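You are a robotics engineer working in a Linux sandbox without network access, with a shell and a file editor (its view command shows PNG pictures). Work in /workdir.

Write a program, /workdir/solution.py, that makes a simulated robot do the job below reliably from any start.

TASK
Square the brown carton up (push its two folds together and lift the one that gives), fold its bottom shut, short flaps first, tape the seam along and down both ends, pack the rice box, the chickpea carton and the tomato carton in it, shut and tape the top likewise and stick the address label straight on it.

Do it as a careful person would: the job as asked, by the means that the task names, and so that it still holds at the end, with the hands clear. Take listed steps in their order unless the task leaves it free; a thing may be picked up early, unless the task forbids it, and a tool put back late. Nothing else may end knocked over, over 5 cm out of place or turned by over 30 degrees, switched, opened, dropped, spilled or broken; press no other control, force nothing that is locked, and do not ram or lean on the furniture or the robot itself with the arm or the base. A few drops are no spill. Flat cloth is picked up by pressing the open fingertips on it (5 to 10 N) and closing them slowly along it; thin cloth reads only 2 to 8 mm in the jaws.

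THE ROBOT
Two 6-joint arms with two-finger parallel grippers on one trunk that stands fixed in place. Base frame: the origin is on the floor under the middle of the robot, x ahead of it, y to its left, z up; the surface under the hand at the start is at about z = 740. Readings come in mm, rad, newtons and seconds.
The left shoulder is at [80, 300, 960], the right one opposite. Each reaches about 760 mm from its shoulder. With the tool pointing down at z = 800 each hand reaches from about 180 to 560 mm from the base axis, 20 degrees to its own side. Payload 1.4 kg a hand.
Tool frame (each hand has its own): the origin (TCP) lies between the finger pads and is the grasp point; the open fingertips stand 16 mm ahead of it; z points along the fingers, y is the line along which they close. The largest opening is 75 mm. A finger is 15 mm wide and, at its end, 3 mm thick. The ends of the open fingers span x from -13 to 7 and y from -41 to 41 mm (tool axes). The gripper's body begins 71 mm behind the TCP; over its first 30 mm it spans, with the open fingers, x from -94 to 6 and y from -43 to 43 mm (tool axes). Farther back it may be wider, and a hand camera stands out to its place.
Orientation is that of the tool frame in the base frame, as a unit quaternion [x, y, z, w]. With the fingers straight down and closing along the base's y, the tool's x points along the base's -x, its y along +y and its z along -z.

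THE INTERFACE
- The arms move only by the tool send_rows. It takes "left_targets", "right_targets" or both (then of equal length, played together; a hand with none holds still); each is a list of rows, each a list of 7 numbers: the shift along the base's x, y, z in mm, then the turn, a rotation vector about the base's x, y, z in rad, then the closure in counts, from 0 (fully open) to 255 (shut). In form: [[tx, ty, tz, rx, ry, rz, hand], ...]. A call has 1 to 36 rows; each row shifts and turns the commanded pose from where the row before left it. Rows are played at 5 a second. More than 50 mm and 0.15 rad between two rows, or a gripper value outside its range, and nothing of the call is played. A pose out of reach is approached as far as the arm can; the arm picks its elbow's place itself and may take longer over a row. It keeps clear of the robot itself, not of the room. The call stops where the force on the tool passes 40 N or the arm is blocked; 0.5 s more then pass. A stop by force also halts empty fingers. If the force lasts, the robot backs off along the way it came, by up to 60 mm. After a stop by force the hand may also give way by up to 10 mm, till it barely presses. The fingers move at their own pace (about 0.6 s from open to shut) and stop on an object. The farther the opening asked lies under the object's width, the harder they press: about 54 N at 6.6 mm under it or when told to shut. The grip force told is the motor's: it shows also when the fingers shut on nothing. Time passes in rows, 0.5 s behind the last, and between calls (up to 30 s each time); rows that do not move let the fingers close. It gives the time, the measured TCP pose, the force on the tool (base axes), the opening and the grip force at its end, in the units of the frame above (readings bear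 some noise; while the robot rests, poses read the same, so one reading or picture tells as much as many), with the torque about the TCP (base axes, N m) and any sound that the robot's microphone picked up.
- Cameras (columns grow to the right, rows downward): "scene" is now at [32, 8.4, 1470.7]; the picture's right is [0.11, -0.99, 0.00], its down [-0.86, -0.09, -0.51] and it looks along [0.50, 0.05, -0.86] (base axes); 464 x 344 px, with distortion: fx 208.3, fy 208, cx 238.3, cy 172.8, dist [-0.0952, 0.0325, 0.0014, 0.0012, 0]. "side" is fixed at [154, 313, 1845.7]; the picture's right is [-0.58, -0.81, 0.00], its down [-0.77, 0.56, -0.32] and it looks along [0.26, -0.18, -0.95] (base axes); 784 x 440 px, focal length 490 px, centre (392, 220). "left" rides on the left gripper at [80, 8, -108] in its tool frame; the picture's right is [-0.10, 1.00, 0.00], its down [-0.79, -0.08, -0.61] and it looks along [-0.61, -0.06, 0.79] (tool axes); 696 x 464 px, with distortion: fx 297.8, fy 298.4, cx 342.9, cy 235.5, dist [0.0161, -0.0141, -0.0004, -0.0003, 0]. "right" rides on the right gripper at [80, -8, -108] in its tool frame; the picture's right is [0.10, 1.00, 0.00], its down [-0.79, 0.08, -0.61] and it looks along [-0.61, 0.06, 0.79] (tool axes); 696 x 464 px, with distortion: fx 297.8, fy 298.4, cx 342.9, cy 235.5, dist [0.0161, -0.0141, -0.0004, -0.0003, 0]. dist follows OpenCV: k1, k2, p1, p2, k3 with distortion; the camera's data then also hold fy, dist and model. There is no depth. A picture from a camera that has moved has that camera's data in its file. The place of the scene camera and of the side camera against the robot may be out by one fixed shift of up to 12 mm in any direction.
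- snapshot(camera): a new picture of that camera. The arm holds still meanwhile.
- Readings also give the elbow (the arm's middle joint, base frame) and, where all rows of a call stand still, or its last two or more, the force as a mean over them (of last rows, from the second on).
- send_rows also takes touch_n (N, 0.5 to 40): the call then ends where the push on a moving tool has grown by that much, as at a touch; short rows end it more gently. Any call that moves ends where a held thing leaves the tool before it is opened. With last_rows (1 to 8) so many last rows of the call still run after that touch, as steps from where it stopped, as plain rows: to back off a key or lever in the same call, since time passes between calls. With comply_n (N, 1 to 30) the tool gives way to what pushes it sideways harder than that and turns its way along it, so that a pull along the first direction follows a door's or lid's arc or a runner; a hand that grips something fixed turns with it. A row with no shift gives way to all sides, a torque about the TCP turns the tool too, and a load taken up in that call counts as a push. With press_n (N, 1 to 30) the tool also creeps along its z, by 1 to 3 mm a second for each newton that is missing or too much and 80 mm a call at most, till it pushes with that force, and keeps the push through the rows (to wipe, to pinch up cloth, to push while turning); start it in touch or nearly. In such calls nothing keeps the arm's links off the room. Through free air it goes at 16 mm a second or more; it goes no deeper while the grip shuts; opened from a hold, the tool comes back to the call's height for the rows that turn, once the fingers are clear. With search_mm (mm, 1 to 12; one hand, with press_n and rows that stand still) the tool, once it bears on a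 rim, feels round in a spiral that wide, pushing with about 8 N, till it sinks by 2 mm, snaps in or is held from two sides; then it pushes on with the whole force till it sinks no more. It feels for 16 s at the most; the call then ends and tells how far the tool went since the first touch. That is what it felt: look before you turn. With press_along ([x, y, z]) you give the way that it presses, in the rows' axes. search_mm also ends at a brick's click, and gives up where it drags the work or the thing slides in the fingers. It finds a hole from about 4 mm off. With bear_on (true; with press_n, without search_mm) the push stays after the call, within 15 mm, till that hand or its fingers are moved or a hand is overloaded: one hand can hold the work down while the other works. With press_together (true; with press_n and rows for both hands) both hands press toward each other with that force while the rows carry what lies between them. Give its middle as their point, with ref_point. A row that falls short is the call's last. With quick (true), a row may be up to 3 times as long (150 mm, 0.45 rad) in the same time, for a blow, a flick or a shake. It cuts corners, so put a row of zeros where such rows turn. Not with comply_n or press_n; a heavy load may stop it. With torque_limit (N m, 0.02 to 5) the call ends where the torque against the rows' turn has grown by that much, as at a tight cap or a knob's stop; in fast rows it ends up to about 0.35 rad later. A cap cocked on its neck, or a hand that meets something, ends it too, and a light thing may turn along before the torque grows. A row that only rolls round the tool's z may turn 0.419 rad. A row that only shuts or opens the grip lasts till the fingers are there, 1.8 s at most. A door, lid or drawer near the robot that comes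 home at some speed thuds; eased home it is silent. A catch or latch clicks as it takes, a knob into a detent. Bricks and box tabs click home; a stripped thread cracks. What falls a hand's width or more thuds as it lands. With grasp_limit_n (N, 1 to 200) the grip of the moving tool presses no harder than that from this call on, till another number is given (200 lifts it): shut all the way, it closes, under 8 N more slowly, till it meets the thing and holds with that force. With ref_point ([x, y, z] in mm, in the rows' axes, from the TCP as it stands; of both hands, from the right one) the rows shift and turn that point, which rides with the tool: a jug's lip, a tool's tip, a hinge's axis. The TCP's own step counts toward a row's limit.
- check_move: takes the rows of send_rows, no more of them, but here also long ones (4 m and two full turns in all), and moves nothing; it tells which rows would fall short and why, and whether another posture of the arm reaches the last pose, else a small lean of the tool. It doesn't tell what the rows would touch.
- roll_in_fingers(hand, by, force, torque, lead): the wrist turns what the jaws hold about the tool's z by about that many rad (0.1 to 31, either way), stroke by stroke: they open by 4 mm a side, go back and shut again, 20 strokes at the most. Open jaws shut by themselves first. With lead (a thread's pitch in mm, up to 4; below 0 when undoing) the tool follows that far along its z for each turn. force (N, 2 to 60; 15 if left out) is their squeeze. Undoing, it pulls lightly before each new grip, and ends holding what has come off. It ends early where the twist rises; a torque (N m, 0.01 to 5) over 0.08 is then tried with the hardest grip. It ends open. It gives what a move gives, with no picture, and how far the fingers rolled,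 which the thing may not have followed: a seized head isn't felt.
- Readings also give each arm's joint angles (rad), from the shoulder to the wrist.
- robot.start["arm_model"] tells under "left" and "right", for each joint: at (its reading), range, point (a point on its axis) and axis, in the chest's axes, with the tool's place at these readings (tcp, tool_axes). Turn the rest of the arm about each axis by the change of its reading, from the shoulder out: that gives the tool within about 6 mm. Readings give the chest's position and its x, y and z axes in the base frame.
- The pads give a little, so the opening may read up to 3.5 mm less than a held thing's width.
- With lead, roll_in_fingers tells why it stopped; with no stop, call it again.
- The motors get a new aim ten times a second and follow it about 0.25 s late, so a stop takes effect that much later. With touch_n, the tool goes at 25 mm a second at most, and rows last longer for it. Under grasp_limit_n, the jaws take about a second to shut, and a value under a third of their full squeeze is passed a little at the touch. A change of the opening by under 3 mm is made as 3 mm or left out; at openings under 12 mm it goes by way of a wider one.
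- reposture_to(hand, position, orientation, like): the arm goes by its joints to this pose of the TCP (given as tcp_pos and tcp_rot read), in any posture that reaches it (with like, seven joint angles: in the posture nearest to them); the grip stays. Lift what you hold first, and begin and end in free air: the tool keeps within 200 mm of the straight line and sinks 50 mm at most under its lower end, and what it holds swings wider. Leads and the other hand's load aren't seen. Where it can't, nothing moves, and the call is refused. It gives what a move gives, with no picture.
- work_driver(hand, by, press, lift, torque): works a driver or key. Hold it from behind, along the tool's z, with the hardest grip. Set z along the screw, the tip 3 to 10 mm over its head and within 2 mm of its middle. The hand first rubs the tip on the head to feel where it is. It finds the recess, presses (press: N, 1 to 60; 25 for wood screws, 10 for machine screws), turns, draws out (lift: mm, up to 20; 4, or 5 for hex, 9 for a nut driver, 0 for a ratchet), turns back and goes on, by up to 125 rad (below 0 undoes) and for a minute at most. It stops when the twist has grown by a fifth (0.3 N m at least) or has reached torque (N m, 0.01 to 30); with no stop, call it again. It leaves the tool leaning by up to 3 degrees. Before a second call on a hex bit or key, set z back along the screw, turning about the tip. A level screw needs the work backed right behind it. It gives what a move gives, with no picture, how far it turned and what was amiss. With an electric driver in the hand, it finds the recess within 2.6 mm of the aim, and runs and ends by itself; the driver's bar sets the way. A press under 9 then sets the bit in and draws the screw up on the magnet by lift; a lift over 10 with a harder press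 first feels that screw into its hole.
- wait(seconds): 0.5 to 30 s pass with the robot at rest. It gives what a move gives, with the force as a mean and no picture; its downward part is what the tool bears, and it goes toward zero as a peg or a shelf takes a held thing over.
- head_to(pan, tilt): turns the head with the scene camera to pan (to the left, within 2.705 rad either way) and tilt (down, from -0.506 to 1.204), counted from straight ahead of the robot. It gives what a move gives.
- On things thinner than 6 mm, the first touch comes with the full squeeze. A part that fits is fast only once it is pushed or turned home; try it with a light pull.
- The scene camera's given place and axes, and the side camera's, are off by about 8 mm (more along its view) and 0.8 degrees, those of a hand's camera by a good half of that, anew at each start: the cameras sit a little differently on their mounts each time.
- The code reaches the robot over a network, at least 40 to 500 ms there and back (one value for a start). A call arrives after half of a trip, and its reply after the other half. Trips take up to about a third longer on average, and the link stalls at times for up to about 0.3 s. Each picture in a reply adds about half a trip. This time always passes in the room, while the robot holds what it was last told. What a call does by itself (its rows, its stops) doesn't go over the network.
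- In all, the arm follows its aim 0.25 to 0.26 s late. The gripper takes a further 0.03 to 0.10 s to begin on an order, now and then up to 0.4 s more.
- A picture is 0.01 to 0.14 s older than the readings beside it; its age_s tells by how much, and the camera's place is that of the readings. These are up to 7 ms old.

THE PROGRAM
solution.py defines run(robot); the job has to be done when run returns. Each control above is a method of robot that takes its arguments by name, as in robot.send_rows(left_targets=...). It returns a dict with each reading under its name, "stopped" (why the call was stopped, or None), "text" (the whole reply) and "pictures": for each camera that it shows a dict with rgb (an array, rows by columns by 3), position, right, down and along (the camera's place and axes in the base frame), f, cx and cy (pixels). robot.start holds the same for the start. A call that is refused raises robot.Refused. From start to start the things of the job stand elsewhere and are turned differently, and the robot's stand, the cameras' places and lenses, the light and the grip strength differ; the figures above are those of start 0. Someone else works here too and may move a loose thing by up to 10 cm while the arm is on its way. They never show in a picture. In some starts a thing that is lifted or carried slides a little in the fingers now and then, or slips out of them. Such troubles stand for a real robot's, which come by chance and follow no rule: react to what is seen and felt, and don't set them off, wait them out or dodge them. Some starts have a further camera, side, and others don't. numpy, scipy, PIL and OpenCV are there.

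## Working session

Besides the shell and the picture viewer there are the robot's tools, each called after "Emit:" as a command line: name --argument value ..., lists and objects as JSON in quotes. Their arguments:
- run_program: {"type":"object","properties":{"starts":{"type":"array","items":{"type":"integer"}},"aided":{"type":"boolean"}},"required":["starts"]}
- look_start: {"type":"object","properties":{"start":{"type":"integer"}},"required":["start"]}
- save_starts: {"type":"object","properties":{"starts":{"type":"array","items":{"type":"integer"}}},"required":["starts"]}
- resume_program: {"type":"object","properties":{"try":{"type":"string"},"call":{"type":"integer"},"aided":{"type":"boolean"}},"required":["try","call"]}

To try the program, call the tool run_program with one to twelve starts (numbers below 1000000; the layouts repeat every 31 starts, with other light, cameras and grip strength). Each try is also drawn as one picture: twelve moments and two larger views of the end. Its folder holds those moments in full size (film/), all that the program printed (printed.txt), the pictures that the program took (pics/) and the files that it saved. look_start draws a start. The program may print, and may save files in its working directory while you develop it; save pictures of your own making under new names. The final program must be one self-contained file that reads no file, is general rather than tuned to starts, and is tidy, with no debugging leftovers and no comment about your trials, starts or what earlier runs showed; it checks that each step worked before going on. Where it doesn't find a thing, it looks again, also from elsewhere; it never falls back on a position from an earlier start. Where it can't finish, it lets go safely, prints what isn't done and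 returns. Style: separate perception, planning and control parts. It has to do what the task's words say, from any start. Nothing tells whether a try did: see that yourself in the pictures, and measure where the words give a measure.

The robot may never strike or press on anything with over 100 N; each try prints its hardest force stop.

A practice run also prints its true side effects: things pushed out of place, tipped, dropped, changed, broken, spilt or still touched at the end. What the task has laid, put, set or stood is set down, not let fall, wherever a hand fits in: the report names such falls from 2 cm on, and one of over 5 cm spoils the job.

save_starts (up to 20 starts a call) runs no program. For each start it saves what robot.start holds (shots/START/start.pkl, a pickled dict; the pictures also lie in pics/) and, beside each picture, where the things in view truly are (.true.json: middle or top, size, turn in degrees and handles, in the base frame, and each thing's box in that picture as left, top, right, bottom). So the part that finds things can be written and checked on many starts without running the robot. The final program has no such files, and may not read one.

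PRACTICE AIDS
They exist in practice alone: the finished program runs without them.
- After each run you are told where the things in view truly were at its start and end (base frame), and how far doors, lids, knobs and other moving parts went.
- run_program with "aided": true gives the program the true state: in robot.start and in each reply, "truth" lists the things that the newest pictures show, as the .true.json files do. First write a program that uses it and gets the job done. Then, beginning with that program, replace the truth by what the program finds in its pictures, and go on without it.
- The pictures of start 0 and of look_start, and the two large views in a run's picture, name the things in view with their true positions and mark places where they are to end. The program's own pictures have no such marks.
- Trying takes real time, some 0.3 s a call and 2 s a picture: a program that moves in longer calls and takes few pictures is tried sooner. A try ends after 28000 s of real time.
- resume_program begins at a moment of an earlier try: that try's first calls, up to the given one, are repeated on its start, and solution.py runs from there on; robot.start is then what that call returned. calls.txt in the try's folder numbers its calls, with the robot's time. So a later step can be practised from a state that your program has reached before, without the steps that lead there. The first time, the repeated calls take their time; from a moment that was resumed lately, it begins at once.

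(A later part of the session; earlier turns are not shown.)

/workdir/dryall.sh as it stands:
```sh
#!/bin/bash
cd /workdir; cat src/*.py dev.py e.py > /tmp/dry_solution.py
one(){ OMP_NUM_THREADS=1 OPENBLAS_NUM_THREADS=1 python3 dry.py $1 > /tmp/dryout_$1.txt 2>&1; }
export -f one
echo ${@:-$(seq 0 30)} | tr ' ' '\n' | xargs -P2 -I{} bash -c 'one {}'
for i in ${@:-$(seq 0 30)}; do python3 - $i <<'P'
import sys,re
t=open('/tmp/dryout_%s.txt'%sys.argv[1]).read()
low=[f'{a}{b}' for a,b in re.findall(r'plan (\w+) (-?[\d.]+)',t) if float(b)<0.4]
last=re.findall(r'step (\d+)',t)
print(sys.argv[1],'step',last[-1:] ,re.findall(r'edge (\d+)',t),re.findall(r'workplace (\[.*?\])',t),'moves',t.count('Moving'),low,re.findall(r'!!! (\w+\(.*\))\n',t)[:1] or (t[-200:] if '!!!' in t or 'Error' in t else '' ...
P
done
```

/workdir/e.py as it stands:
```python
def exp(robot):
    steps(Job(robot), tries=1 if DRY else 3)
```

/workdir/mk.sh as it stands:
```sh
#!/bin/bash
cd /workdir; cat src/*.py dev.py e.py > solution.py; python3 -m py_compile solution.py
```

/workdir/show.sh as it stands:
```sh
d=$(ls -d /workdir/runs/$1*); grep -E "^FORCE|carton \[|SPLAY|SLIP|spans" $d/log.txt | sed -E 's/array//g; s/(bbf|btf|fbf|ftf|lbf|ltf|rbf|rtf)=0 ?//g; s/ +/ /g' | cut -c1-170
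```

```bash
cd /workdir; sed -n '/step 2/,/step 3/p' runs/081_start237/log.txt | sed -E 's/(bbf|btf|fbf|ftf|lbf|ltf|rbf|rtf)=0 ?//g' | cut -c1-190 | tail -42; sed -n '/^class Squaring/,/^# ---- the carton between/p' src/15_plans.py | head -48
```

```text
 43 t 83.5 | l [456 41 766] e[0. 0. 0.] r[0 0 0] F[1 0 2] o0.0 TOUCH2l
 44 t 84.8 | r [501 -267 788] e[0.7 -0.7 0.5] r[0 0 0] F[1 0 1] o0.0 
 45 t 86.6 | r [501 -268 770] e[0. 0. 0.] r[0 0 0] F[1 0 0] o0.0 TOUCH2r
   level {'left': np.float64(-1.5262709122156366), 'right': np.float64(1.9737290877843634)}
 46 t 88.7 | l [432 46 762] e[9.8 -2.3 4.2] r[-1 -2 0] F[3 -1 6] o0.0 | r [441 -264 767] e[15.3 -0.1 2.6] r[0 -4 0] F[4 0 8] o0.0 
 47 t 89.9 | l [432 46 828] e[1.5 0.6 -2.2] r[0 0 0] F[-1 0 -1] o0.0 | r [441 -264 828] e[-2.4 -0.2 -2.9] r[0 0 0] F[2 1 -1] o0.0 
 48 picture scene
   C=0 tip 0 [481.9 -26.7] 89.8   (5955 0.92 1.02) ERR [ 0.7 -0.6] 0.8 miss 5 bw=178 lw=2 rw=2
    plan Squaring 1.0
 49 t 92.8 | l [479 128 813] e[-2.2 1.4 1.6] r[0 0 0] F[-1 1 0] o0.0 
 50 t 95.8 | r [480 -353 811] e[2.7 -1.  2.4] r[0 0 0] F[-2 2 1] o0.0 
 51 picture scene
   moved=False tip 0 [480.9 -26.6] 90.0   (7166 0.90 0.93) (7166 0.90 0.93) ERR [-0.3 -0.6] 1.0 miss 5 bw=178 lw=2 rw=2
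 52 t 97.3 | l [479 128 773] e[1.4 -0.6 3.4] r[0 0 0] F[-1 0 1] o0.0 
 53 t 99.0 | l [479 126 760] e[0. 0. 0.] r[0 0 0] F[1 0 0] o0.0 TOUCH2l
 54 t100.0 | l [477 131 755] e[3. -3.9 4.2] r[-1 0 0] F[0 0 4] o0.0 
 55 t101.1 | l [477 131 754] e[2.9 -4.  4.5] r[-1 0 0] F[-1 0 4] o0.0 
 56 t102.3 | r [480 -353 771] e[-1.8 0.3 1.6] r[0 0 0] F[-1 1 1] o4.0 
 57 t104.3 | r [479 -352 751] e[0. 0. 0.] r[0 0 0] F[0 -1 1] o4.0 TOUCH2r
 58 t105.1 | r [480 -353 753] e[1.3 -0.5 0.2] r[0 0 0] F[-1 1 1] o4.0 
 59 t108.1 | r [482 -312 752] e[0. 0. 0.] r[0 0 0] F[-2 0 0] o4.0 TOUCH2r
   drift {'left': array([ 0.7, 21.1,  6.5]), 'right': array([ 2.6, 19.3, -2.6])} -0.7137084989847153 span 417.81063024183726
 60 t110.1 | l [476 117 761] e[4.1 6.5 -1. ] r[2 -1 1] F[0 7 0] o0.0 | r [480 -299 759] e[2.1 -9.3 -6.8] r[-3 -1 1] F[-1 -7 0] o3.6 
   span 411.1 of 410.0
 61 t112.8 | l [474 106 768] e[6.7 15.9 -7.4] r[6 -1 2] F[-1 12 2] o0.0 | r [478 -289 778] e[2.2 -17.6 -17.7] r[-6 -2 1] F[1 -11 -1] o3.2 
   span 407.4 of 409.6
 62 t116.6 | l [470 92 777] e[9.2 28. -16.2] r[9 -1 3] F[0 18 2] o0.0 | r [476 -274 817] e[3.9 -20.5 -17.8] r[-7 -3 1] F[0 -19  5] o3.2 
   span 395.7 of 405.6
 63 t118.8 | l [476 118 760] e[4.5 7.3 -0.5] r[3 -1 1] F[0 6 0] o0.0 | r [481 -256 866] e[-0.5 -3.3 -3.2] r[0 0 0] F[1 -6 4] o4.0 
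   span 377.6 of 380.9
 64 t121.7 | l [477 123 757] e[3.5 3.2 2. ] r[2 0 1] F[0 4 -1] o0.0 | r [482 -139 912] e[-2.1 5.3 8.1] r[4 0 0] F[3 -1 5] o4.4 
   span 287.5 of 296.1
 65 t124.3 | r [483 -109 898] e[-1.3 1.6 -1.4] r[1 0 0] F[-2 -2 1] o4.0 
 66 t125.8 | l [480 163 819] e[2.4 -3.6 -0.2] r[0 0 0] F[-1 1 -2] o0.0 
 67 t130.4 | l [135 565 990] e[0.7 -2.4 3.2] r[-1 -1 0] F[0 2 1] o0.0 
 68 t133.2 | r [482 -17 854] e[-2.3 1.4 0.6] r[1 0 0] F[-2 0 0] o4.0 
 69 t136.5 | r [483 -118 934] e[-0.2 4.1 -1.8] r[0 0 0] F[-2 1 0] o4.0 
 70 t137.9 | r [483 -178 964] e[-0.8 3.8 -1.9] r[0 1 0] F[-2 1 0] o4.0 
 71 picture scene
     faces 0 1.07 0.0 0.01
   C=0 tip 0 [475.9 187.7] 95.4 skew 39  (6948 0.83 0.95) (5241 0.66 0.33) ERR [-4.9 57.2] -0.4 miss 57 bw=132 fbf=1 rw=47
=== MARK 71 step 3 stand it bottom up t 138
class Squaring(Plan):
    """Fingertip paths that raise the flat carton: the left tip at the fold that stays down, the right at the other."""
    OUTSIDE, BEYOND = 25.0, 139.0

    def __init__(self, room):
        self.carton = room.carton
        boxes = room.boxes("table", "carton")

        def score(hand, **choice):
            vars(self).update(choice)
            return fitness(hand, self.sweep(hand), 0, boxes)

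        self.lean = self.choose((15, 20, 8), lambda c: score("left", lean=c))
        self.swing = self.choose(range(0, 60, 5), lambda c: score("right", swing=c))
        self.paths = {hand: self.sweep(hand) for hand in HANDS}

    def tool(self, hand, tilt):
        c = self.carton
        R = turn(c.ahead, -SIDE[hand] * tilt)
        R = R @ turn(c.left, -self.lean) if hand == "left" else turn(EZ, -self.swing) @ R
        return R @ frame(-EZ, c.left)

    def spoke(self, angle):
        """The direction of the end walls when the carton is open by that angle."""
        return EZ * np.sin(np.radians(angle)) - self.carton.left * np.cos(np.radians(angle))

    def fold(self, hand, angle):
        c = self.carton
        low = c.point(c.LENGTH / 2, 0, TABLE)
        return low if hand == "left" else low - c.left * c.LENGTH + self.spoke(angle) * c.WIDTH + EZ * c.BOARD

    def at(self, hand, angle):
        tilts = (36, 36, 45, 45) if hand == "left" else (45, 55, 55, 45)
        return tool_at(self.tool(hand, np.interp(angle, (0, 30, 90, 120), tilts)), self.fold(hand, angle))

    def outside(self, hand):
        """Where a fingertip comes down to the table."""
        point = self.fold(hand, 0) + self.carton.left * SIDE[hand] * self.OUTSIDE
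        return tool_at(self.at(hand, 0)[1], vec(point[0], point[1], TABLE))

    def squeezing(self, hand, drift, angle, force):
        """A waypoint at which the fingertips push the folds together. drift: where the fold was felt, less where it was seen."""
        line = unit(self.fold("left", angle) - self.fold("right", angle))
        p, R = self.at(hand, angle)
        if hand == "left":
            return p + drift, R, [(-line * vec(1, 1, 0) * force - EZ * (2 + 0.15 * force), TIP)]
        return p + drift - EZ * min(angle, 6), R, [(line * force, TIP)]
```

```bash
cd /workdir; ./dryall.sh 10 18 | cut -c1-200; ./mk.sh
```

```text
10 step ['16'] ['228'] ['[380. -25.  90.]'] moves 1 []  []
18 step ['16'] ['288'] ['[382.2   0.1  95. ]'] moves 1 ['Parking0.39', 'Carrying0.38', 'Carrying0.38']  []
```

Emit:
run_program --starts '[227,228,229,231,232,233,234,236,237,249,255,261]' --aided true

```text
start 227: the program ran to its end; ended at 635 s after 271 calls; force stops 0; side effects: none; picture: runs/088_start227/film.png
truly, at the start (base frame, mm): brown carton middle [368.0, 50.0, 742.0], turned -87.0 degrees; rice box middle [384.0, 401.0, 760.0], turned -133.0 degrees; brown carton inside top [324.0, 47.0, 828.0], turned -87.0 degrees; chickpea carton middle [351.0, 266.0, 761.0], turned 180.0 degrees; tomato carton middle [395.0, -460.0, 759.0], turned -93.0 degrees; address label middle [538.0, 325.0, 815.0], turned -73.0 degrees; brown carton back bottom flap middle [283.0, -125.0, 752.0], turned to 0.0 degrees (shut 90.0, open 0.0); brown carton front bottom flap middle [275.0, 45.0, 742.0], turned to 0.0 degrees (shut 90.0, open 0.0); brown carton back wall middle [376.0, -120.0, 752.0], turned to 178.0 degrees (shut 90.0, open 0.0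); brown carton left bottom flap middle [277.0, 80.0, 749.0], turned to 0.0 degrees (shut 90.0, open 0.0); brown carton left wall middle [367.0, 85.0, 749.0], turned to 2.0 degrees (shut 90.0, open 0.0); brown carton back top flap middle [470.0, -116.0, 752.0], turned to 0.0 degrees (shut 90.0, open 0.0); label feeder middle [563.0, 333.0, 777.0], turned -73.0 degrees; brown carton left top flap middle [457.0, 89.0, 749.0], turned to 0.0 degrees (shut 90.0, open 0.0); brown carton front top flap middle [462.0, 54.0, 742.0], turned to 0.0 degrees (shut 90.0, open 0.0); red tape gun middle [421.0, -304.0, 769.0], turned -7.0 degrees
truly, at the end (base frame, mm): brown carton middle [694.0, 6.0, 872.0], turned -99.0 degrees; rice box middle [384.0, 401.0, 760.0], turned -133.0 degrees; brown carton inside top [642.0, 15.0, 790.0], turned -99.0 degrees; chickpea carton middle [301.0, 505.0, 761.0], turned -180.0 degrees; tomato carton middle [395.0, -522.0, 759.0], turned -85.0 degrees; address label middle [538.0, 325.0, 815.0], turned -73.0 degrees
truly, parts that move: brown carton back bottom flap turns from 90 (shut) to 0 (open) degrees: 0 at the start, 0 to 90.4 on the way, 90.2 at the end; brown carton front bottom flap turns from 90 (shut) to 0 (open) degrees: 0 at the start, -0.9 to 90.4 on the way, 90.3 at the end; brown carton back wall turns from 90 (shut) to 0 (open) degrees: 178 at the start, 45 to 178 on the way, 92.3 at the end; brown carton left bottom flap turns from 90 (shut) to 0 (open) degrees: 0 at the start, 0 to 172 on the way, 92 at the end; brown carton left wall turns from 90 (shut) to 0 (open) degrees: 2 at the start, 2 to 135 on the way, 87.7 at the end; brown carton back top flap turns from 90 (shut) to 0 (open) degrees: 0 at the start,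 -0.1 to 7.8 on the way, 0.6 at the end; brown carton left top flap turns from 90 (shut) to 0 (open) degrees: 0 at the start, -0.1 to 0 on the way, -0.1 at the end; brown carton front top flap turns from 90 (shut) to 0 (open) degrees: 0 at the start, -1.7 to 3.2 on the way, -0.4 at the end

start 228: the program ran to its end; ended at 1112 s after 553 calls; force stops 0; side effects: none; picture: runs/088_start228/film.png
truly, at the start (base frame, mm): brown carton middle [470.0, 98.0, 742.0], turned -111.0 degrees; rice box middle [381.0, 443.0, 760.0], turned -113.0 degrees; brown carton inside top [428.0, 114.0, 828.0], turned -111.0 degrees; chickpea carton middle [451.0, 305.0, 761.0], turned -19.0 degrees; tomato carton middle [362.0, -436.0, 759.0], turned -179.0 degrees; address label middle [592.0, 394.0, 815.0], turned -65.0 degrees; brown carton back bottom flap middle [322.0, -28.0, 752.0], turned to 0.0 degrees (shut 90.0, open 0.0); brown carton right bottom flap middle [313.0, -62.0, 745.0], turned to -0.0 degrees (shut 90.0, open 0.0); brown carton back wall middle [410.0, -61.0, 752.0], turned to 178.0 degrees (shut 90.0, open 0.0); brown carton left bottom flap middle [398.0, 163.0, 749.0], turned to 0.0 degrees (shut 90.0, open 0.0); brown carton front bottom flap middle [382.0, 131.0, 742.0], turned to 0.0 degrees (shut 90.0, open 0.0); brown carton back top flap middle [498.0, -94.0, 752.0], turned to 0.0 degrees (shut 90.0, open 0.0); brown carton left wall middle [482.0, 131.0, 749.0], turned to 2.0 degrees (shut 90.0, open 0.0); brown carton front top flap middle [557.0, 66.0, 742.0], turned to 0.0 degrees (shut 90.0, open 0.0); brown carton left top flap middle [566.0, 100.0, 749.0], turned to 0.0 degrees (shut 90.0, open 0.0); red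 tape gun middle [493.0, -269.0, 769.0], turned -7.0 degrees
truly, at the end (base frame, mm): rice box middle [505.0, -68.0, 767.0], turned 90.0 degrees; brown carton inside top [462.0, -23.0, 748.0], turned -91.0 degrees; chickpea carton middle [418.0, -73.0, 768.0], turned -89.0 degrees; tomato carton middle [464.0, -83.0, 807.0], turned -90.0 degrees; address label middle [425.0, -23.0, 846.0], turned -179.0 degrees
truly, parts that move: brown carton back bottom flap turns from 90 (shut) to 0 (open) degrees: 0 at the start, -1.5 to 90.5 on the way, 90 at the end; brown carton right bottom flap turns from 90 (shut) to 0 (open) degrees: -0 at the start, -0 to 172 on the way, 89.7 at the end; brown carton back wall turns from 90 (shut) to 0 (open) degrees: 178 at the start, 45 to 178 on the way, 92.3 at the end; brown carton left bottom flap turns from 90 (shut) to 0 (open) degrees: 0 at the start, 0 to 172 on the way, 89.7 at the end; brown carton front bottom flap turns from 90 (shut) to 0 (open) degrees: 0 at the start, -1.4 to 90.4 on the way, 90 at the end; brown carton back top flap turns from 90 (shut) to 0 (open) degrees: 0 at the start, -0.4 to 90.3 on the way, 90 at the end; brown carton left wall turns from 90 (shut) to 0 (open) degrees: 2 at the start, 2 to 135 on the way, 87.7 at the end; brown carton front top flap turns from 90 (shut) to 0 (open) degrees: 0 at the start, -1.9 to 90.3 on the way, 90.1 at the end

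start 229: the program ran to its end; ended at 1075 s after 560 calls; force stops 0; side effects: none; picture: runs/088_start229/film.png
truly, at the start (base frame, mm): brown carton middle [454.0, 13.0, 742.0], turned -95.0 degrees; rice box middle [439.0, 341.0, 760.0], turned -151.0 degrees; brown carton inside top [410.0, 17.0, 828.0], turned -95.0 degrees; chickpea carton middle [449.0, 214.0, 761.0], turned -7.0 degrees; tomato carton middle [359.0, -538.0, 759.0], turned -109.0 degrees; address label middle [608.0, 245.0, 815.0], turned -110.0 degrees; brown carton back bottom flap middle [345.0, -147.0, 752.0], turned to 0.0 degrees (shut 90.0, open 0.0); brown carton back wall middle [439.0, -156.0, 752.0], turned to 178.0 degrees (shut 90.0, open 0.0); brown carton front bottom flap middle [361.0, 22.0, 742.0], turned to 0.0 degrees (shut 90.0, open 0.0); brown carton left bottom flap middle [368.0, 56.0, 749.0], turned to 0.0 degrees (shut 90.0, open 0.0); brown carton left wall middle [457.0, 48.0, 749.0], turned to 2.0 degrees (shut 90.0, open 0.0); brown carton back top flap middle [532.0, -164.0, 752.0], turned to 0.0 degrees (shut 90.0, open 0.0); brown carton front top flap middle [547.0, 5.0, 742.0], turned to 0.0 degrees (shut 90.0, open 0.0); brown carton left top flap middle [547.0, 40.0, 749.0], turned to 0.0 degrees (shut 90.0, open 0.0); red tape gun middle [483.0, -352.0, 769.0], turned 6.0 degrees; label feeder middle [633.0, 236.0, 777.0], turned -110.0 degrees
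truly, at the end (base frame, mm): rice box middle [507.0, -152.0, 767.0], turned 97.0 degrees; chickpea carton middle [426.0, -160.0, 768.0], turned -83.0 degrees; tomato carton middle [471.0, -166.0, 807.0], turned -84.0 degrees; address label middle [433.0, -130.0, 845.0], turned -171.0 degrees
truly, parts that move: brown carton back bottom flap turns from 90 (shut) to 0 (open) degrees: 0 at the start, -1.4 to 90.4 on the way, 90 at the end; brown carton back wall turns from 90 (shut) to 0 (open) degrees: 178 at the start, 45 to 178 on the way, 92.3 at the end; brown carton front bottom flap turns from 90 (shut) to 0 (open) degrees: 0 at the start, 0 to 90.4 on the way, 90 at the end; brown carton left bottom flap turns from 90 (shut) to 0 (open) degrees: 0 at the start, 0 to 172 on the way, 89.7 at the end; brown carton left wall turns from 90 (shut) to 0 (open) degrees: 2 at the start, 2 to 135 on the way, 87.7 at the end; brown carton back top flap turns from 90 (shut) to 0 (open) degrees: 0 at the start, -4.1 to 90.3 on the way, 90.2 at the end; brown carton front top flap turns from 90 (shut) to 0 (open) degrees: 0 at the start, -2.7 to 90.3 on the way, 90.2 at the end; brown carton left top flap turns from 90 (shut) to 0 (open) degrees: 0 at the start, -106.3 to 172 on the way, 94.9 at the end

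start 231: the program ran to its end; ended at 168 s after 62 calls; force stops 3, the hardest at 40 N; side effects: none; picture: runs/088_start231/film.png
truly, at the start (base frame, mm): brown carton middle [457.0, 103.0, 742.0], turned -86.0 degrees; rice box middle [414.0, 457.0, 760.0], turned 92.0 degrees; brown carton inside top [412.0, 100.0, 828.0], turned -86.0 degrees; chickpea carton middle [366.0, 315.0, 761.0], turned -6.0 degrees; tomato carton middle [452.0, -457.0, 759.0], turned -31.0 degrees; address label middle [542.0, 345.0, 815.0], turned -61.0 degrees; brown carton back bottom flap middle [375.0, -73.0, 752.0], turned to 0.0 degrees (shut 90.0, open 0.0); brown carton front bottom flap middle [363.0, 97.0, 742.0], turned to 0.0 degrees (shut 90.0, open 0.0); brown carton left bottom flap middle [365.0, 132.0, 749.0], turned to 0.0 degrees (shut 90.0, open 0.0); label feeder middle [565.0, 358.0, 777.0], turned -61.0 degrees; brown carton back wall middle [468.0, -66.0, 752.0], turned to 178.0 degrees (shut 90.0, open 0.0); brown carton left wall middle [454.0, 138.0, 749.0], turned to 2.0 degrees (shut 90.0, open 0.0); brown carton left top flap middle [544.0, 144.0, 749.0], turned to 0.0 degrees (shut 90.0, open 0.0); brown carton back top flap middle [562.0, -60.0, 752.0], turned to 0.0 degrees (shut 90.0, open 0.0); brown carton front top flap middle [550.0, 110.0, 742.0], turned to 0.0 degrees (shut 90.0, open 0.0)
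truly, at the end (base frame, mm): brown carton middle [457.0, 103.0, 742.0], turned -86.0 degrees; rice box middle [414.0, 457.0, 760.0], turned 92.0 degrees; brown carton inside top [412.0, 100.0, 828.0], turned -86.0 degrees; chickpea carton middle [318.0, 510.0, 761.0], turned 74.0 degrees; tomato carton middle [402.0, -506.0, 759.0], turned 3.0 degrees; address label middle [542.0, 345.0, 815.0], turned -61.0 degrees; red tape gun middle [555.0, -275.0, 769.0], turned -5.0 degrees; brown carton right wall middle [471.0, -102.0, 745.0], turned to 2.0 degrees (shut 90.0, open 0.0); brown carton right top flap middle [560.0, -95.0, 745.0], turned to -0.0 degrees (shut 90.0, open 0.0); brown carton back wall middle [468.0, -66.0, 752.0], turned to 178.0 degrees (shut 90.0, open 0.0); brown carton back bottom flap middle [375.0, -73.0, 752.0], turned to 0.0 degrees (shut 90.0, open 0.0); brown carton back top flap middle [562.0, -60.0, 752.0], turned to 0.0 degrees (shut 90.0, open 0.0); brown carton front bottom flap middle [363.0, 97.0, 742.0], turned to 0.0 degrees (shut 90.0, open 0.0); brown carton front top flap middle [550.0, 110.0, 742.0], turned to 0.0 degrees (shut 90.0, open 0.0); brown carton left wall middle [454.0, 138.0, 749.0], turned to 2.0 degrees (shut 90.0, open 0.0); brown carton left bottom flap middle [365.0, 132.0, 749.0], turned to 0.0 degrees (shut 90.0, open 0.0)
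truly, parts that move: brown carton back bottom flap turns from 90 (shut) to 0 (open) degrees: 0 at the start, 0 to 0 on the way, 0 at the end; brown carton front bottom flap turns from 90 (shut) to 0 (open) degrees: 0 at the start, 0 to 0 on the way, 0 at the end; brown carton left bottom flap turns from 90 (shut) to 0 (open) degrees: 0 at the start, 0 to 0 on the way, 0 at the end; brown carton back wall turns from 90 (shut) to 0 (open) degrees: 178 at the start, 178 to 178 on the way, 178 at the end; brown carton left wall turns from 90 (shut) to 0 (open) degrees: 2 at the start, 2 to 2 on the way, 2 at the end; brown carton left top flap turns from 90 (shut) to 0 (open) degrees: 0 at the start, 0 to 0 on the way, 0 at the end; brown carton back top flap turns from 90 (shut) to 0 (open) degrees: 0 at the start, 0 to 0 on the way, 0 at the end; brown carton front top flap turns from 90 (shut) to 0 (open) degrees: 0 at the start, 0 to 0 on the way, 0 at the end

start 232: the program ran to its end; ended at 368 s after 143 calls; force stops 0; side effects: none; picture: runs/088_start232/film.png
truly, at the start (base frame, mm): rice box middle [374.0, 452.0, 760.0], turned -170.0 degrees; brown carton inside top [474.0, 171.0, 828.0], turned -82.0 degrees; chickpea carton middle [414.0, 358.0, 761.0], turned -6.0 degrees; tomato carton middle [511.0, -324.0, 759.0], turned -173.0 degrees; address label middle [584.0, 454.0, 815.0], turned -101.0 degrees; brown carton back bottom flap middle [450.0, -4.0, 752.0], turned to 0.0 degrees (shut 90.0, open 0.0); brown carton right bottom flap middle [459.0, -38.0, 745.0], turned to -0.0 degrees (shut 90.0, open 0.0); brown carton left bottom flap middle [424.0, 199.0, 749.0], turned to 0.0 degrees (shut 90.0, open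 0.0); brown carton front bottom flap middle [425.0, 164.0, 742.0], turned to 0.0 degrees (shut 90.0, open 0.0); brown carton back wall middle [543.0, 10.0, 752.0], turned to 178.0 degrees (shut 90.0, open 0.0); brown carton left wall middle [513.0, 213.0, 749.0], turned to 2.0 degrees (shut 90.0, open 0.0); red tape gun middle [522.0, -190.0, 769.0], turned 8.0 degrees; brown carton left top flap middle [602.0, 226.0, 749.0], turned to 0.0 degrees (shut 90.0, open 0.0); brown carton back top flap middle [636.0, 24.0, 752.0], turned to 0.0 degrees (shut 90.0, open 0.0); brown carton front top flap middle [611.0, 192.0, 742.0], turned to 0.0 degrees (shut 90.0, open 0.0); label feeder middle [610.0, 450.0, 777.0], turned -101.0 degrees
truly, at the end (base frame, mm): brown carton middle [316.0, -18.0, 876.0], turned 3.0 degrees; rice box middle [374.0, 452.0, 760.0], turned -170.0 degrees; brown carton inside top [311.0, 68.0, 921.0], turned 3.0 degrees; chickpea carton middle [300.0, 302.0, 761.0], turned -89.0 degrees; tomato carton middle [386.0, -447.0, 759.0], turned -179.0 degrees; address label middle [584.0, 454.0, 815.0], turned -101.0 degrees; red tape gun middle [458.0, -617.0, 769.0], turned 30.0 degrees
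truly, parts that move: brown carton back bottom flap turns from 90 (shut) to 0 (open) degrees: 0 at the start, -1.2 to 1.4 on the way, 1.4 at the end; brown carton right bottom flap turns from 90 (shut) to 0 (open) degrees: -0 at the start, -0 to 1.4 on the way, 0.3 at the end; brown carton left bottom flap turns from 90 (shut) to 0 (open) degrees: 0 at the start, 0 to 1.7 on the way, 0.3 at the end; brown carton front bottom flap turns from 90 (shut) to 0 (open) degrees: 0 at the start, -1 to 0.8 on the way, 0.8 at the end; brown carton back wall turns from 90 (shut) to 0 (open) degrees: 178 at the start, 45 to 178 on the way, 135.5 at the end; brown carton left wall turns from 90 (shut) to 0 (open) degrees: 2 at the start, 2 to 135 on the way, 44.5 at the end; brown carton left top flap turns from 90 (shut) to 0 (open) degrees: 0 at the start, 0 to 0 on the way, 0 at the end; brown carton back top flap turns from 90 (shut) to 0 (open) degrees: 0 at the start, -0.4 to 1.4 on the way, -0.1 at the end

start 233: the program ran to its end; ended at 1498 s after 613 calls; force stops 0; side effects: none; picture: runs/088_start233/film.png
truly, at the start (base frame, mm): brown carton middle [364.0, 56.0, 742.0], turned -79.0 degrees; rice box middle [329.0, 274.0, 760.0], turned -136.0 degrees; brown carton inside top [320.0, 47.0, 828.0], turned -79.0 degrees; chickpea carton middle [459.0, 298.0, 761.0], turned 107.0 degrees; tomato carton middle [357.0, -562.0, 759.0], turned 72.0 degrees; address label middle [577.0, 229.0, 815.0], turned -101.0 degrees; brown carton back bottom flap middle [305.0, -129.0, 752.0], turned to 0.0 degrees (shut 90.0, open 0.0); brown carton front bottom flap middle [272.0, 37.0, 742.0], turned to 0.0 degrees (shut 90.0, open 0.0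); brown carton left bottom flap middle [269.0, 72.0, 749.0], turned to 0.0 degrees (shut 90.0, open 0.0); brown carton left wall middle [357.0, 90.0, 749.0], turned to 2.0 degrees (shut 90.0, open 0.0); brown carton back wall middle [397.0, -111.0, 752.0], turned to 178.0 degrees (shut 90.0, open 0.0); brown carton left top flap middle [445.0, 108.0, 749.0], turned to 0.0 degrees (shut 90.0, open 0.0); brown carton front top flap middle [456.0, 74.0, 742.0], turned to 0.0 degrees (shut 90.0, open 0.0); brown carton back top flap middle [489.0, -92.0, 752.0], turned to 0.0 degrees (shut 90.0, open 0.0); label feeder middle [603.0, 224.0, 777.0], turned -101.0 degrees; red tape gun middle [443.0, -368.0, 769.0], turned -2.0 degrees
truly, at the end (base frame, mm): rice box middle [509.0, -148.0, 767.0], turned 95.0 degrees; brown carton inside top [459.0, -105.0, 748.0], turned -83.0 degrees; tomato carton middle [472.0, -165.0, 807.0], turned -83.0 degrees; address label middle [429.0, -117.0, 845.0], turned -172.0 degrees; red tape gun middle [457.0, -374.0, 769.0], turned -2.0 degrees
truly, parts that move: brown carton back bottom flap turns from 90 (shut) to 0 (open) degrees: 0 at the start, -0.8 to 90.5 on the way, 90 at the end; brown carton front bottom flap turns from 90 (shut) to 0 (open) degrees: 0 at the start, 0 to 90.5 on the way, 90 at the end; brown carton left bottom flap turns from 90 (shut) to 0 (open) degrees: 0 at the start, 0 to 172 on the way, 92.6 at the end; brown carton left wall turns from 90 (shut) to 0 (open) degrees: 2 at the start, 2 to 135 on the way, 87.7 at the end; brown carton back wall turns from 90 (shut) to 0 (open) degrees: 178 at the start, 45 to 178 on the way, 92.3 at the end; brown carton left top flap turns from 90 (shut) to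 0 (open) degrees: 0 at the start, -104 to 172 on the way, 97.8 at the end; brown carton front top flap turns from 90 (shut) to 0 (open) degrees: 0 at the start, -1.4 to 90.3 on the way, 90.1 at the end; brown carton back top flap turns from 90 (shut) to 0 (open) degrees: 0 at the start, -8.2 to 90.3 on the way, 90.1 at the end

start 234: the program ran to its end; ended at 561 s after 246 calls; force stops 0; side effects: kit gun on the floor; picture: runs/088_start234/film.png
truly, at the start (base frame, mm): brown carton middle [431.0, 8.0, 742.0], turned -93.0 degrees; rice box middle [438.0, 331.0, 760.0], turned 9.0 degrees; brown carton inside top [386.0, 10.0, 828.0], turned -93.0 degrees; chickpea carton middle [378.0, 179.0, 761.0], turned -3.0 degrees; tomato carton middle [423.0, -521.0, 759.0], turned -170.0 degrees; address label middle [618.0, 220.0, 815.0], turned -95.0 degrees; brown carton back bottom flap middle [328.0, -156.0, 752.0], turned to 0.0 degrees (shut 90.0, open 0.0); brown carton left bottom flap middle [343.0, 48.0, 749.0], turned to 0.0 degrees (shut 90.0, open 0.0); brown carton back wall middle [422.0, -162.0, 752.0], turned to 178.0 degrees (shut 90.0, open 0.0); brown carton left wall middle [433.0, 43.0, 749.0], turned to 2.0 degrees (shut 90.0, open 0.0); brown carton front bottom flap middle [337.0, 13.0, 742.0], turned to 0.0 degrees (shut 90.0, open 0.0); brown carton back top flap middle [515.0, -167.0, 752.0], turned to 0.0 degrees (shut 90.0, open 0.0); brown carton left top flap middle [523.0, 38.0, 749.0], turned to 0.0 degrees (shut 90.0, open 0.0); brown carton front top flap middle [525.0, 3.0, 742.0], turned to 0.0 degrees (shut 90.0, open 0.0); label feeder middle [643.0, 218.0, 777.0], turned -95.0 degrees;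 red tape gun middle [471.0, -356.0, 769.0], turned 12.0 degrees
truly, at the end (base frame, mm): brown carton middle [380.0, -295.0, 876.0], turned -83.0 degrees; rice box middle [557.0, 421.0, 760.0], turned -1.0 degrees; brown carton inside top [466.0, -285.0, 921.0], turned -83.0 degrees; chickpea carton middle [378.0, 419.0, 761.0], turned -1.0 degrees; tomato carton middle [423.0, -521.0, 759.0], turned -170.0 degrees; address label middle [618.0, 221.0, 815.0], turned -95.0 degrees; brown carton front bottom flap middle [423.0, -290.0, 927.0], turned to 90.3 degrees (shut 90.0, open 0.0); brown carton front top flap middle [380.0, -295.0, 783.0], turned to -0.0 degrees (shut 90.0, open 0.0)
truly, parts that move: brown carton back bottom flap turns from 90 (shut) to 0 (open) degrees: 0 at the start, 0 to 90.5 on the way, 90.5 at the end; brown carton left bottom flap turns from 90 (shut) to 0 (open) degrees: 0 at the start, 0 to 172 on the way, 95 at the end; brown carton back wall turns from 90 (shut) to 0 (open) degrees: 178 at the start, 45 to 178 on the way, 92.3 at the end; brown carton left wall turns from 90 (shut) to 0 (open) degrees: 2 at the start, 2 to 135 on the way, 87.7 at the end; brown carton front bottom flap turns from 90 (shut) to 0 (open) degrees: 0 at the start, -0.6 to 90.4 on the way, 90.3 at the end; brown carton back top flap turns from 90 (shut) to 0 (open) degrees: 0 at the start, -10.8 to 2.3 on the way, 2 at the end; brown carton left top flap turns from 90 (shut) to 0 (open) degrees: 0 at the start, 0 to 16.4 on the way, 3.4 at the end; brown carton front top flap turns from 90 (shut) to 0 (open) degrees: 0 at the start, -0.8 to 2.2 on the way, -0 at the end

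start 236: the program ran to its end; ended at 1163 s after 569 calls; force stops 0; side effects: none; picture: runs/088_start236/film.png
truly, at the start (base frame, mm): brown carton middle [465.0, 7.0, 742.0], turned -90.0 degrees; rice box middle [364.0, 353.0, 760.0], turned -29.0 degrees; brown carton inside top [420.0, 7.0, 828.0], turned -90.0 degrees; chickpea carton middle [410.0, 175.0, 761.0], turned 12.0 degrees; tomato carton middle [390.0, -547.0, 759.0], turned -129.0 degrees; address label middle [570.0, 258.0, 815.0], turned -90.0 degrees; brown carton back bottom flap middle [371.0, -162.0, 752.0], turned to 0.0 degrees (shut 90.0, open 0.0); brown carton left bottom flap middle [375.0, 43.0, 749.0], turned to 0.0 degrees (shut 90.0, open 0.0); brown carton back wall middle [465.0, -162.0, 752.0], turned to 178.0 degrees (shut 90.0, open 0.0); brown carton front bottom flap middle [371.0, 7.0, 742.0], turned to 0.0 degrees (shut 90.0, open 0.0); brown carton left wall middle [465.0, 43.0, 749.0], turned to 2.0 degrees (shut 90.0, open 0.0); label feeder middle [596.0, 257.0, 777.0], turned -90.0 degrees; brown carton back top flap middle [559.0, -162.0, 752.0], turned to 0.0 degrees (shut 90.0, open 0.0); brown carton left top flap middle [555.0, 43.0, 749.0], turned to 0.0 degrees (shut 90.0, open 0.0); brown carton front top flap middle [559.0, 7.0, 742.0], turned to 0.0 degrees (shut 90.0, open 0.0); red tape gun middle [494.0, -377.0, 769.0], turned 0.0 degrees
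truly, at the end (base frame, mm): rice box middle [503.0, -141.0, 767.0], turned -88.0 degrees; brown carton inside top [460.0, -105.0, 748.0], turned -86.0 degrees; chickpea carton middle [425.0, -146.0, 768.0], turned -88.0 degrees; tomato carton middle [471.0, -157.0, 807.0], turned -84.0 degrees; address label middle [440.0, -111.0, 845.0], turned -172.0 degrees
truly, parts that move: brown carton back bottom flap turns from 90 (shut) to 0 (open) degrees: 0 at the start, -0.3 to 90.4 on the way, 90 at the end; brown carton left bottom flap turns from 90 (shut) to 0 (open) degrees: 0 at the start, 0 to 172 on the way, 90.1 at the end; brown carton back wall turns from 90 (shut) to 0 (open) degrees: 178 at the start, 45 to 178 on the way, 92.3 at the end; brown carton front bottom flap turns from 90 (shut) to 0 (open) degrees: 0 at the start, -0.1 to 90.4 on the way, 90 at the end; brown carton left wall turns from 90 (shut) to 0 (open) degrees: 2 at the start, 2 to 135 on the way, 87.7 at the end; brown carton back top flap turns from 90 (shut) to 0 (open) degrees: 0 at the start, -3.8 to 90.3 on the way, 90.1 at the end; brown carton left top flap turns from 90 (shut) to 0 (open) degrees: 0 at the start, -108.1 to 172 on the way, 95.9 at the end; brown carton front top flap turns from 90 (shut) to 0 (open) degrees: 0 at the start, -2 to 90.3 on the way, 90.1 at the end

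start 237: the program ran to its end; ended at 1088 s after 539 calls; force stops 0; side effects: none; picture: runs/088_start237/film.png
truly, at the start (base frame, mm): brown carton middle [498.0, -26.0, 742.0], turned -85.0 degrees; rice box middle [381.0, 338.0, 760.0], turned 3.0 degrees; brown carton inside top [454.0, -30.0, 828.0], turned -85.0 degrees; chickpea carton middle [424.0, 209.0, 761.0], turned 163.0 degrees; tomato carton middle [335.0, -531.0, 759.0], turned 114.0 degrees; address label middle [658.0, 221.0, 815.0], turned -88.0 degrees; brown carton back bottom flap middle [419.0, -203.0, 752.0], turned to 0.0 degrees (shut 90.0, open 0.0); brown carton front bottom flap middle [405.0, -34.0, 742.0], turned to 0.0 degrees (shut 90.0, open 0.0); brown carton left bottom flap middle [406.0, 2.0, 749.0], turned to 0.0 degrees (shut 90.0, open 0.0); brown carton back wall middle [512.0, -195.0, 752.0], turned to 178.0 degrees (shut 90.0, open 0.0); brown carton left wall middle [496.0, 9.0, 749.0], turned to 2.0 degrees (shut 90.0, open 0.0); brown carton back top flap middle [606.0, -188.0, 752.0], turned to 0.0 degrees (shut 90.0, open 0.0); brown carton front top flap middle [592.0, -19.0, 742.0], turned to 0.0 degrees (shut 90.0, open 0.0); brown carton left top flap middle [585.0, 16.0, 749.0], turned to 0.0 degrees (shut 90.0, open 0.0); red tape gun middle [556.0, -405.0, 769.0], turned 7.0 degrees
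truly, at the end (base frame, mm): rice box middle [506.0, -139.0, 767.0], turned -87.0 degrees; chickpea carton middle [429.0, -153.0, 768.0], turned 96.0 degrees; tomato carton middle [469.0, -170.0, 808.0], turned -88.0 degrees; address label middle [432.0, -118.0, 845.0], turned -174.0 degrees
truly, parts that move: brown carton back bottom flap turns from 90 (shut) to 0 (open) degrees: 0 at the start, -2.2 to 90.5 on the way, 90 at the end; brown carton front bottom flap turns from 90 (shut) to 0 (open) degrees: 0 at the start, 0 to 90.4 on the way, 90 at the end; brown carton left bottom flap turns from 90 (shut) to 0 (open) degrees: 0 at the start, 0 to 172 on the way, 90 at the end; brown carton back wall turns from 90 (shut) to 0 (open) degrees: 178 at the start, 45 to 178 on the way, 92.3 at the end; brown carton left wall turns from 90 (shut) to 0 (open) degrees: 2 at the start, 2 to 135 on the way, 87.7 at the end; brown carton back top flap turns from 90 (shut) to 0 (open) degrees: 0 at the start, -5.1 to 90.3 on the way, 90 at the end; brown carton front top flap turns from 90 (shut) to 0 (open) degrees: 0 at the start, -2.8 to 90.3 on the way, 90.2 at the end; brown carton left top flap turns from 90 (shut) to 0 (open) degrees: 0 at the start, -106.9 to 172 on the way, 95.7 at the end

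start 249: the program ran to its end; ended at 1391 s after 633 calls; force stops 0; side effects: none; picture: runs/088_start249/film.png
truly, at the start (base frame, mm): brown carton middle [352.0, 139.0, 742.0], turned -68.0 degrees; rice box middle [414.0, 442.0, 760.0], turned 145.0 degrees; brown carton inside top [311.0, 122.0, 828.0], turned -68.0 degrees; chickpea carton middle [274.0, 347.0, 761.0], turned 90.0 degrees; tomato carton middle [396.0, -405.0, 759.0], turned -32.0 degrees; address label middle [552.0, 356.0, 815.0], turned -106.0 degrees; brown carton back bottom flap middle [330.0, -54.0, 752.0], turned to 0.0 degrees (shut 90.0, open 0.0); brown carton left wall middle [339.0, 172.0, 749.0], turned to 2.0 degrees (shut 90.0, open 0.0); brown carton front bottom flap middle [265.0, 103.0, 742.0], turned to 0.0 degrees (shut 90.0, open 0.0); brown carton back wall middle [416.0, -18.0, 752.0], turned to 178.0 degrees (shut 90.0, open 0.0); brown carton left bottom flap middle [256.0, 137.0, 749.0], turned to 0.0 degrees (shut 90.0, open 0.0); brown carton left top flap middle [422.0, 206.0, 749.0], turned to 0.0 degrees (shut 90.0, open 0.0); brown carton front top flap middle [439.0, 175.0, 742.0], turned to 0.0 degrees (shut 90.0, open 0.0); brown carton back top flap middle [503.0, 17.0, 752.0], turned to 0.0 degrees (shut 90.0, open 0.0); label feeder middle [577.0, 349.0, 777.0], turned -106.0 degrees; red tape gun middle [515.0, -240.0, 769.0], turned -9.0 degrees
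truly, at the end (base frame, mm): rice box middle [496.0, -53.0, 767.0], turned 88.0 degrees; brown carton inside top [455.0, -4.0, 748.0], turned -92.0 degrees; chickpea carton middle [412.0, -51.0, 768.0], turned -91.0 degrees; tomato carton middle [458.0, -51.0, 807.0], turned 89.0 degrees; address label middle [418.0, -7.0, 845.0], turned 179.0 degrees
truly, parts that move: brown carton back bottom flap turns from 90 (shut) to 0 (open) degrees: 0 at the start, 0 to 90.4 on the way, 90 at the end; brown carton left wall turns from 90 (shut) to 0 (open) degrees: 2 at the start, 2 to 135 on the way, 87.8 at the end; brown carton front bottom flap turns from 90 (shut) to 0 (open) degrees: 0 at the start, -0.5 to 90.4 on the way, 90 at the end; brown carton back wall turns from 90 (shut) to 0 (open) degrees: 178 at the start, 45 to 178 on the way, 92.2 at the end; brown carton left bottom flap turns from 90 (shut) to 0 (open) degrees: 0 at the start, 0 to 172 on the way, 90 at the end; brown carton left top flap turns from 90 (shut) to 0 (open) degrees: 0 at the start, -101.6 to 172 on the way, 95.3 at the end; brown carton front top flap turns from 90 (shut) to 0 (open) degrees: 0 at the start, -1.5 to 90.3 on the way, 90.1 at the end; brown carton back top flap turns from 90 (shut) to 0 (open) degrees: 0 at the start, 0 to 90.3 on the way, 90 at the end

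start 255: the program ran to its end; ended at 1189 s after 557 calls; force stops 0; side effects: none; picture: runs/088_start255/film.png
truly, at the start (base frame, mm): brown carton middle [425.0, 41.0, 742.0], turned -62.0 degrees; rice box middle [390.0, 379.0, 760.0], turned 98.0 degrees; brown carton inside top [386.0, 20.0, 828.0], turned -62.0 degrees; chickpea carton middle [382.0, 233.0, 761.0], turned 11.0 degrees; tomato carton middle [361.0, -480.0, 759.0], turned -93.0 degrees; address label middle [583.0, 266.0, 815.0], turned -81.0 degrees; brown carton back bottom flap middle [421.0, -153.0, 752.0], turned to 0.0 degrees (shut 90.0, open 0.0); brown carton front bottom flap middle [342.0, -2.0, 742.0], turned to 0.0 degrees (shut 90.0, open 0.0); brown carton left bottom flap middle [329.0, 30.0, 749.0], turned to 0.0 degrees (shut 90.0, open 0.0); brown carton left wall middle [409.0, 72.0, 749.0], turned to 2.0 degrees (shut 90.0, open 0.0); brown carton left top flap middle [488.0, 114.0, 749.0], turned to 0.0 degrees (shut 90.0, open 0.0); brown carton back wall middle [504.0, -109.0, 752.0], turned to 178.0 degrees (shut 90.0, open 0.0); brown carton front top flap middle [508.0, 85.0, 742.0], turned to 0.0 degrees (shut 90.0, open 0.0); label feeder middle [609.0, 270.0, 777.0], turned -81.0 degrees; brown carton back top flap middle [587.0, -66.0, 752.0], turned to 0.0 degrees (shut 90.0, open 0.0); red tape gun middle [543.0, -302.0, 769.0], turned -1.0 degrees
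truly, at the end (base frame, mm): rice box middle [504.0, -103.0, 767.0], turned -93.0 degrees; chickpea carton middle [424.0, -104.0, 768.0], turned -92.0 degrees; tomato carton middle [465.0, -123.0, 807.0], turned 91.0 degrees; address label middle [428.0, -70.0, 845.0], turned 176.0 degrees
truly, parts that move: brown carton back bottom flap turns from 90 (shut) to 0 (open) degrees: 0 at the start, 0 to 90.5 on the way, 90 at the end; brown carton front bottom flap turns from 90 (shut) to 0 (open) degrees: 0 at the start, -1.1 to 90.4 on the way, 90 at the end; brown carton left bottom flap turns from 90 (shut) to 0 (open) degrees: 0 at the start, 0 to 172 on the way, 90.3 at the end; brown carton left wall turns from 90 (shut) to 0 (open) degrees: 2 at the start, 2 to 135 on the way, 87.7 at the end; brown carton left top flap turns from 90 (shut) to 0 (open) degrees: 0 at the start, -105.2 to 172 on the way, 96.3 at the end; brown carton back wall turns from 90 (shut) to 0 (open) degrees: 178 at the start, 45 to 178 on the way, 92.3 at the end; brown carton front top flap turns from 90 (shut) to 0 (open) degrees: 0 at the start, -4.5 to 90.3 on the way, 90.1 at the end; brown carton back top flap turns from 90 (shut) to 0 (open) degrees: 0 at the start, -2.1 to 90.3 on the way, 89.9 at the end

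start 261: the program ran to its end; ended at 448 s after 194 calls; force stops 1, the hardest at 49 N; side effects: none; picture: runs/088_start261/film.png
truly, at the start (base frame, mm): brown carton middle [517.0, 27.0, 742.0], turned -90.0 degrees; rice box middle [477.0, 326.0, 760.0], turned -51.0 degrees; brown carton inside top [472.0, 27.0, 828.0], turned -90.0 degrees; chickpea carton middle [527.0, 207.0, 761.0], turned 175.0 degrees; tomato carton middle [520.0, -559.0, 759.0], turned 117.0 degrees; address label middle [734.0, 218.0, 815.0], turned -55.0 degrees; brown carton back bottom flap middle [422.0, -143.0, 752.0], turned to 0.0 degrees (shut 90.0, open 0.0); brown carton front bottom flap middle [423.0, 27.0, 742.0], turned to 0.0 degrees (shut 90.0, open 0.0); brown carton back wall middle [516.0, -143.0, 752.0], turned to 178.0 degrees (shut 90.0, open 0.0); brown carton left bottom flap middle [427.0, 62.0, 749.0], turned to 0.0 degrees (shut 90.0, open 0.0); brown carton left wall middle [517.0, 62.0, 749.0], turned to 2.0 degrees (shut 90.0, open 0.0); brown carton back top flap middle [610.0, -144.0, 752.0], turned to 0.0 degrees (shut 90.0, open 0.0); brown carton front top flap middle [611.0, 26.0, 742.0], turned to 0.0 degrees (shut 90.0, open 0.0); brown carton left top flap middle [607.0, 61.0, 749.0], turned to 0.0 degrees (shut 90.0, open 0.0); red tape gun middle [584.0, -359.0, 769.0], turned -11.0 degrees
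truly, at the end (base frame, mm): brown carton middle [355.0, -120.0, 872.0], turned -81.0 degrees; rice box middle [479.0, 439.0, 760.0], turned -30.0 degrees; brown carton inside top [439.0, -106.0, 919.0], turned -81.0 degrees; chickpea carton middle [618.0, 340.0, 761.0], turned 150.0 degrees; tomato carton middle [520.0, -559.0, 759.0], turned 117.0 degrees; address label middle [734.0, 218.0, 815.0], turned -55.0 degrees; red tape gun middle [426.0, -598.0, 769.0], turned -102.0 degrees
truly, parts that move: brown carton back bottom flap turns from 90 (shut) to 0 (open) degrees: 0 at the start, -26.3 to 0 on the way, -12.3 at the end; brown carton front bottom flap turns from 90 (shut) to 0 (open) degrees: 0 at the start, -26.4 to 0.1 on the way, -12.4 at the end; brown carton back wall turns from 90 (shut) to 0 (open) degrees: 178 at the start, 45 to 178 on the way, 92.3 at the end; brown carton left bottom flap turns from 90 (shut) to 0 (open) degrees: 0 at the start, 0 to 172 on the way, 98.7 at the end; brown carton left wall turns from 90 (shut) to 0 (open) degrees: 2 at the start, 2 to 135 on the way, 87.7 at the end; brown carton back top flap turns from 90 (shut) to 0 (open) degrees: 0 at the start, 0 to 1.8 on the way, 1 at the end; brown carton front top flap turns from 90 (shut) to 0 (open) degrees: 0 at the start, -1.4 to 0.2 on the way, -0.5 at the end; brown carton left top flap turns from 90 (shut) to 0 (open) degrees: 0 at the start, 0 to 1 on the way, 0.1 at the end
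```

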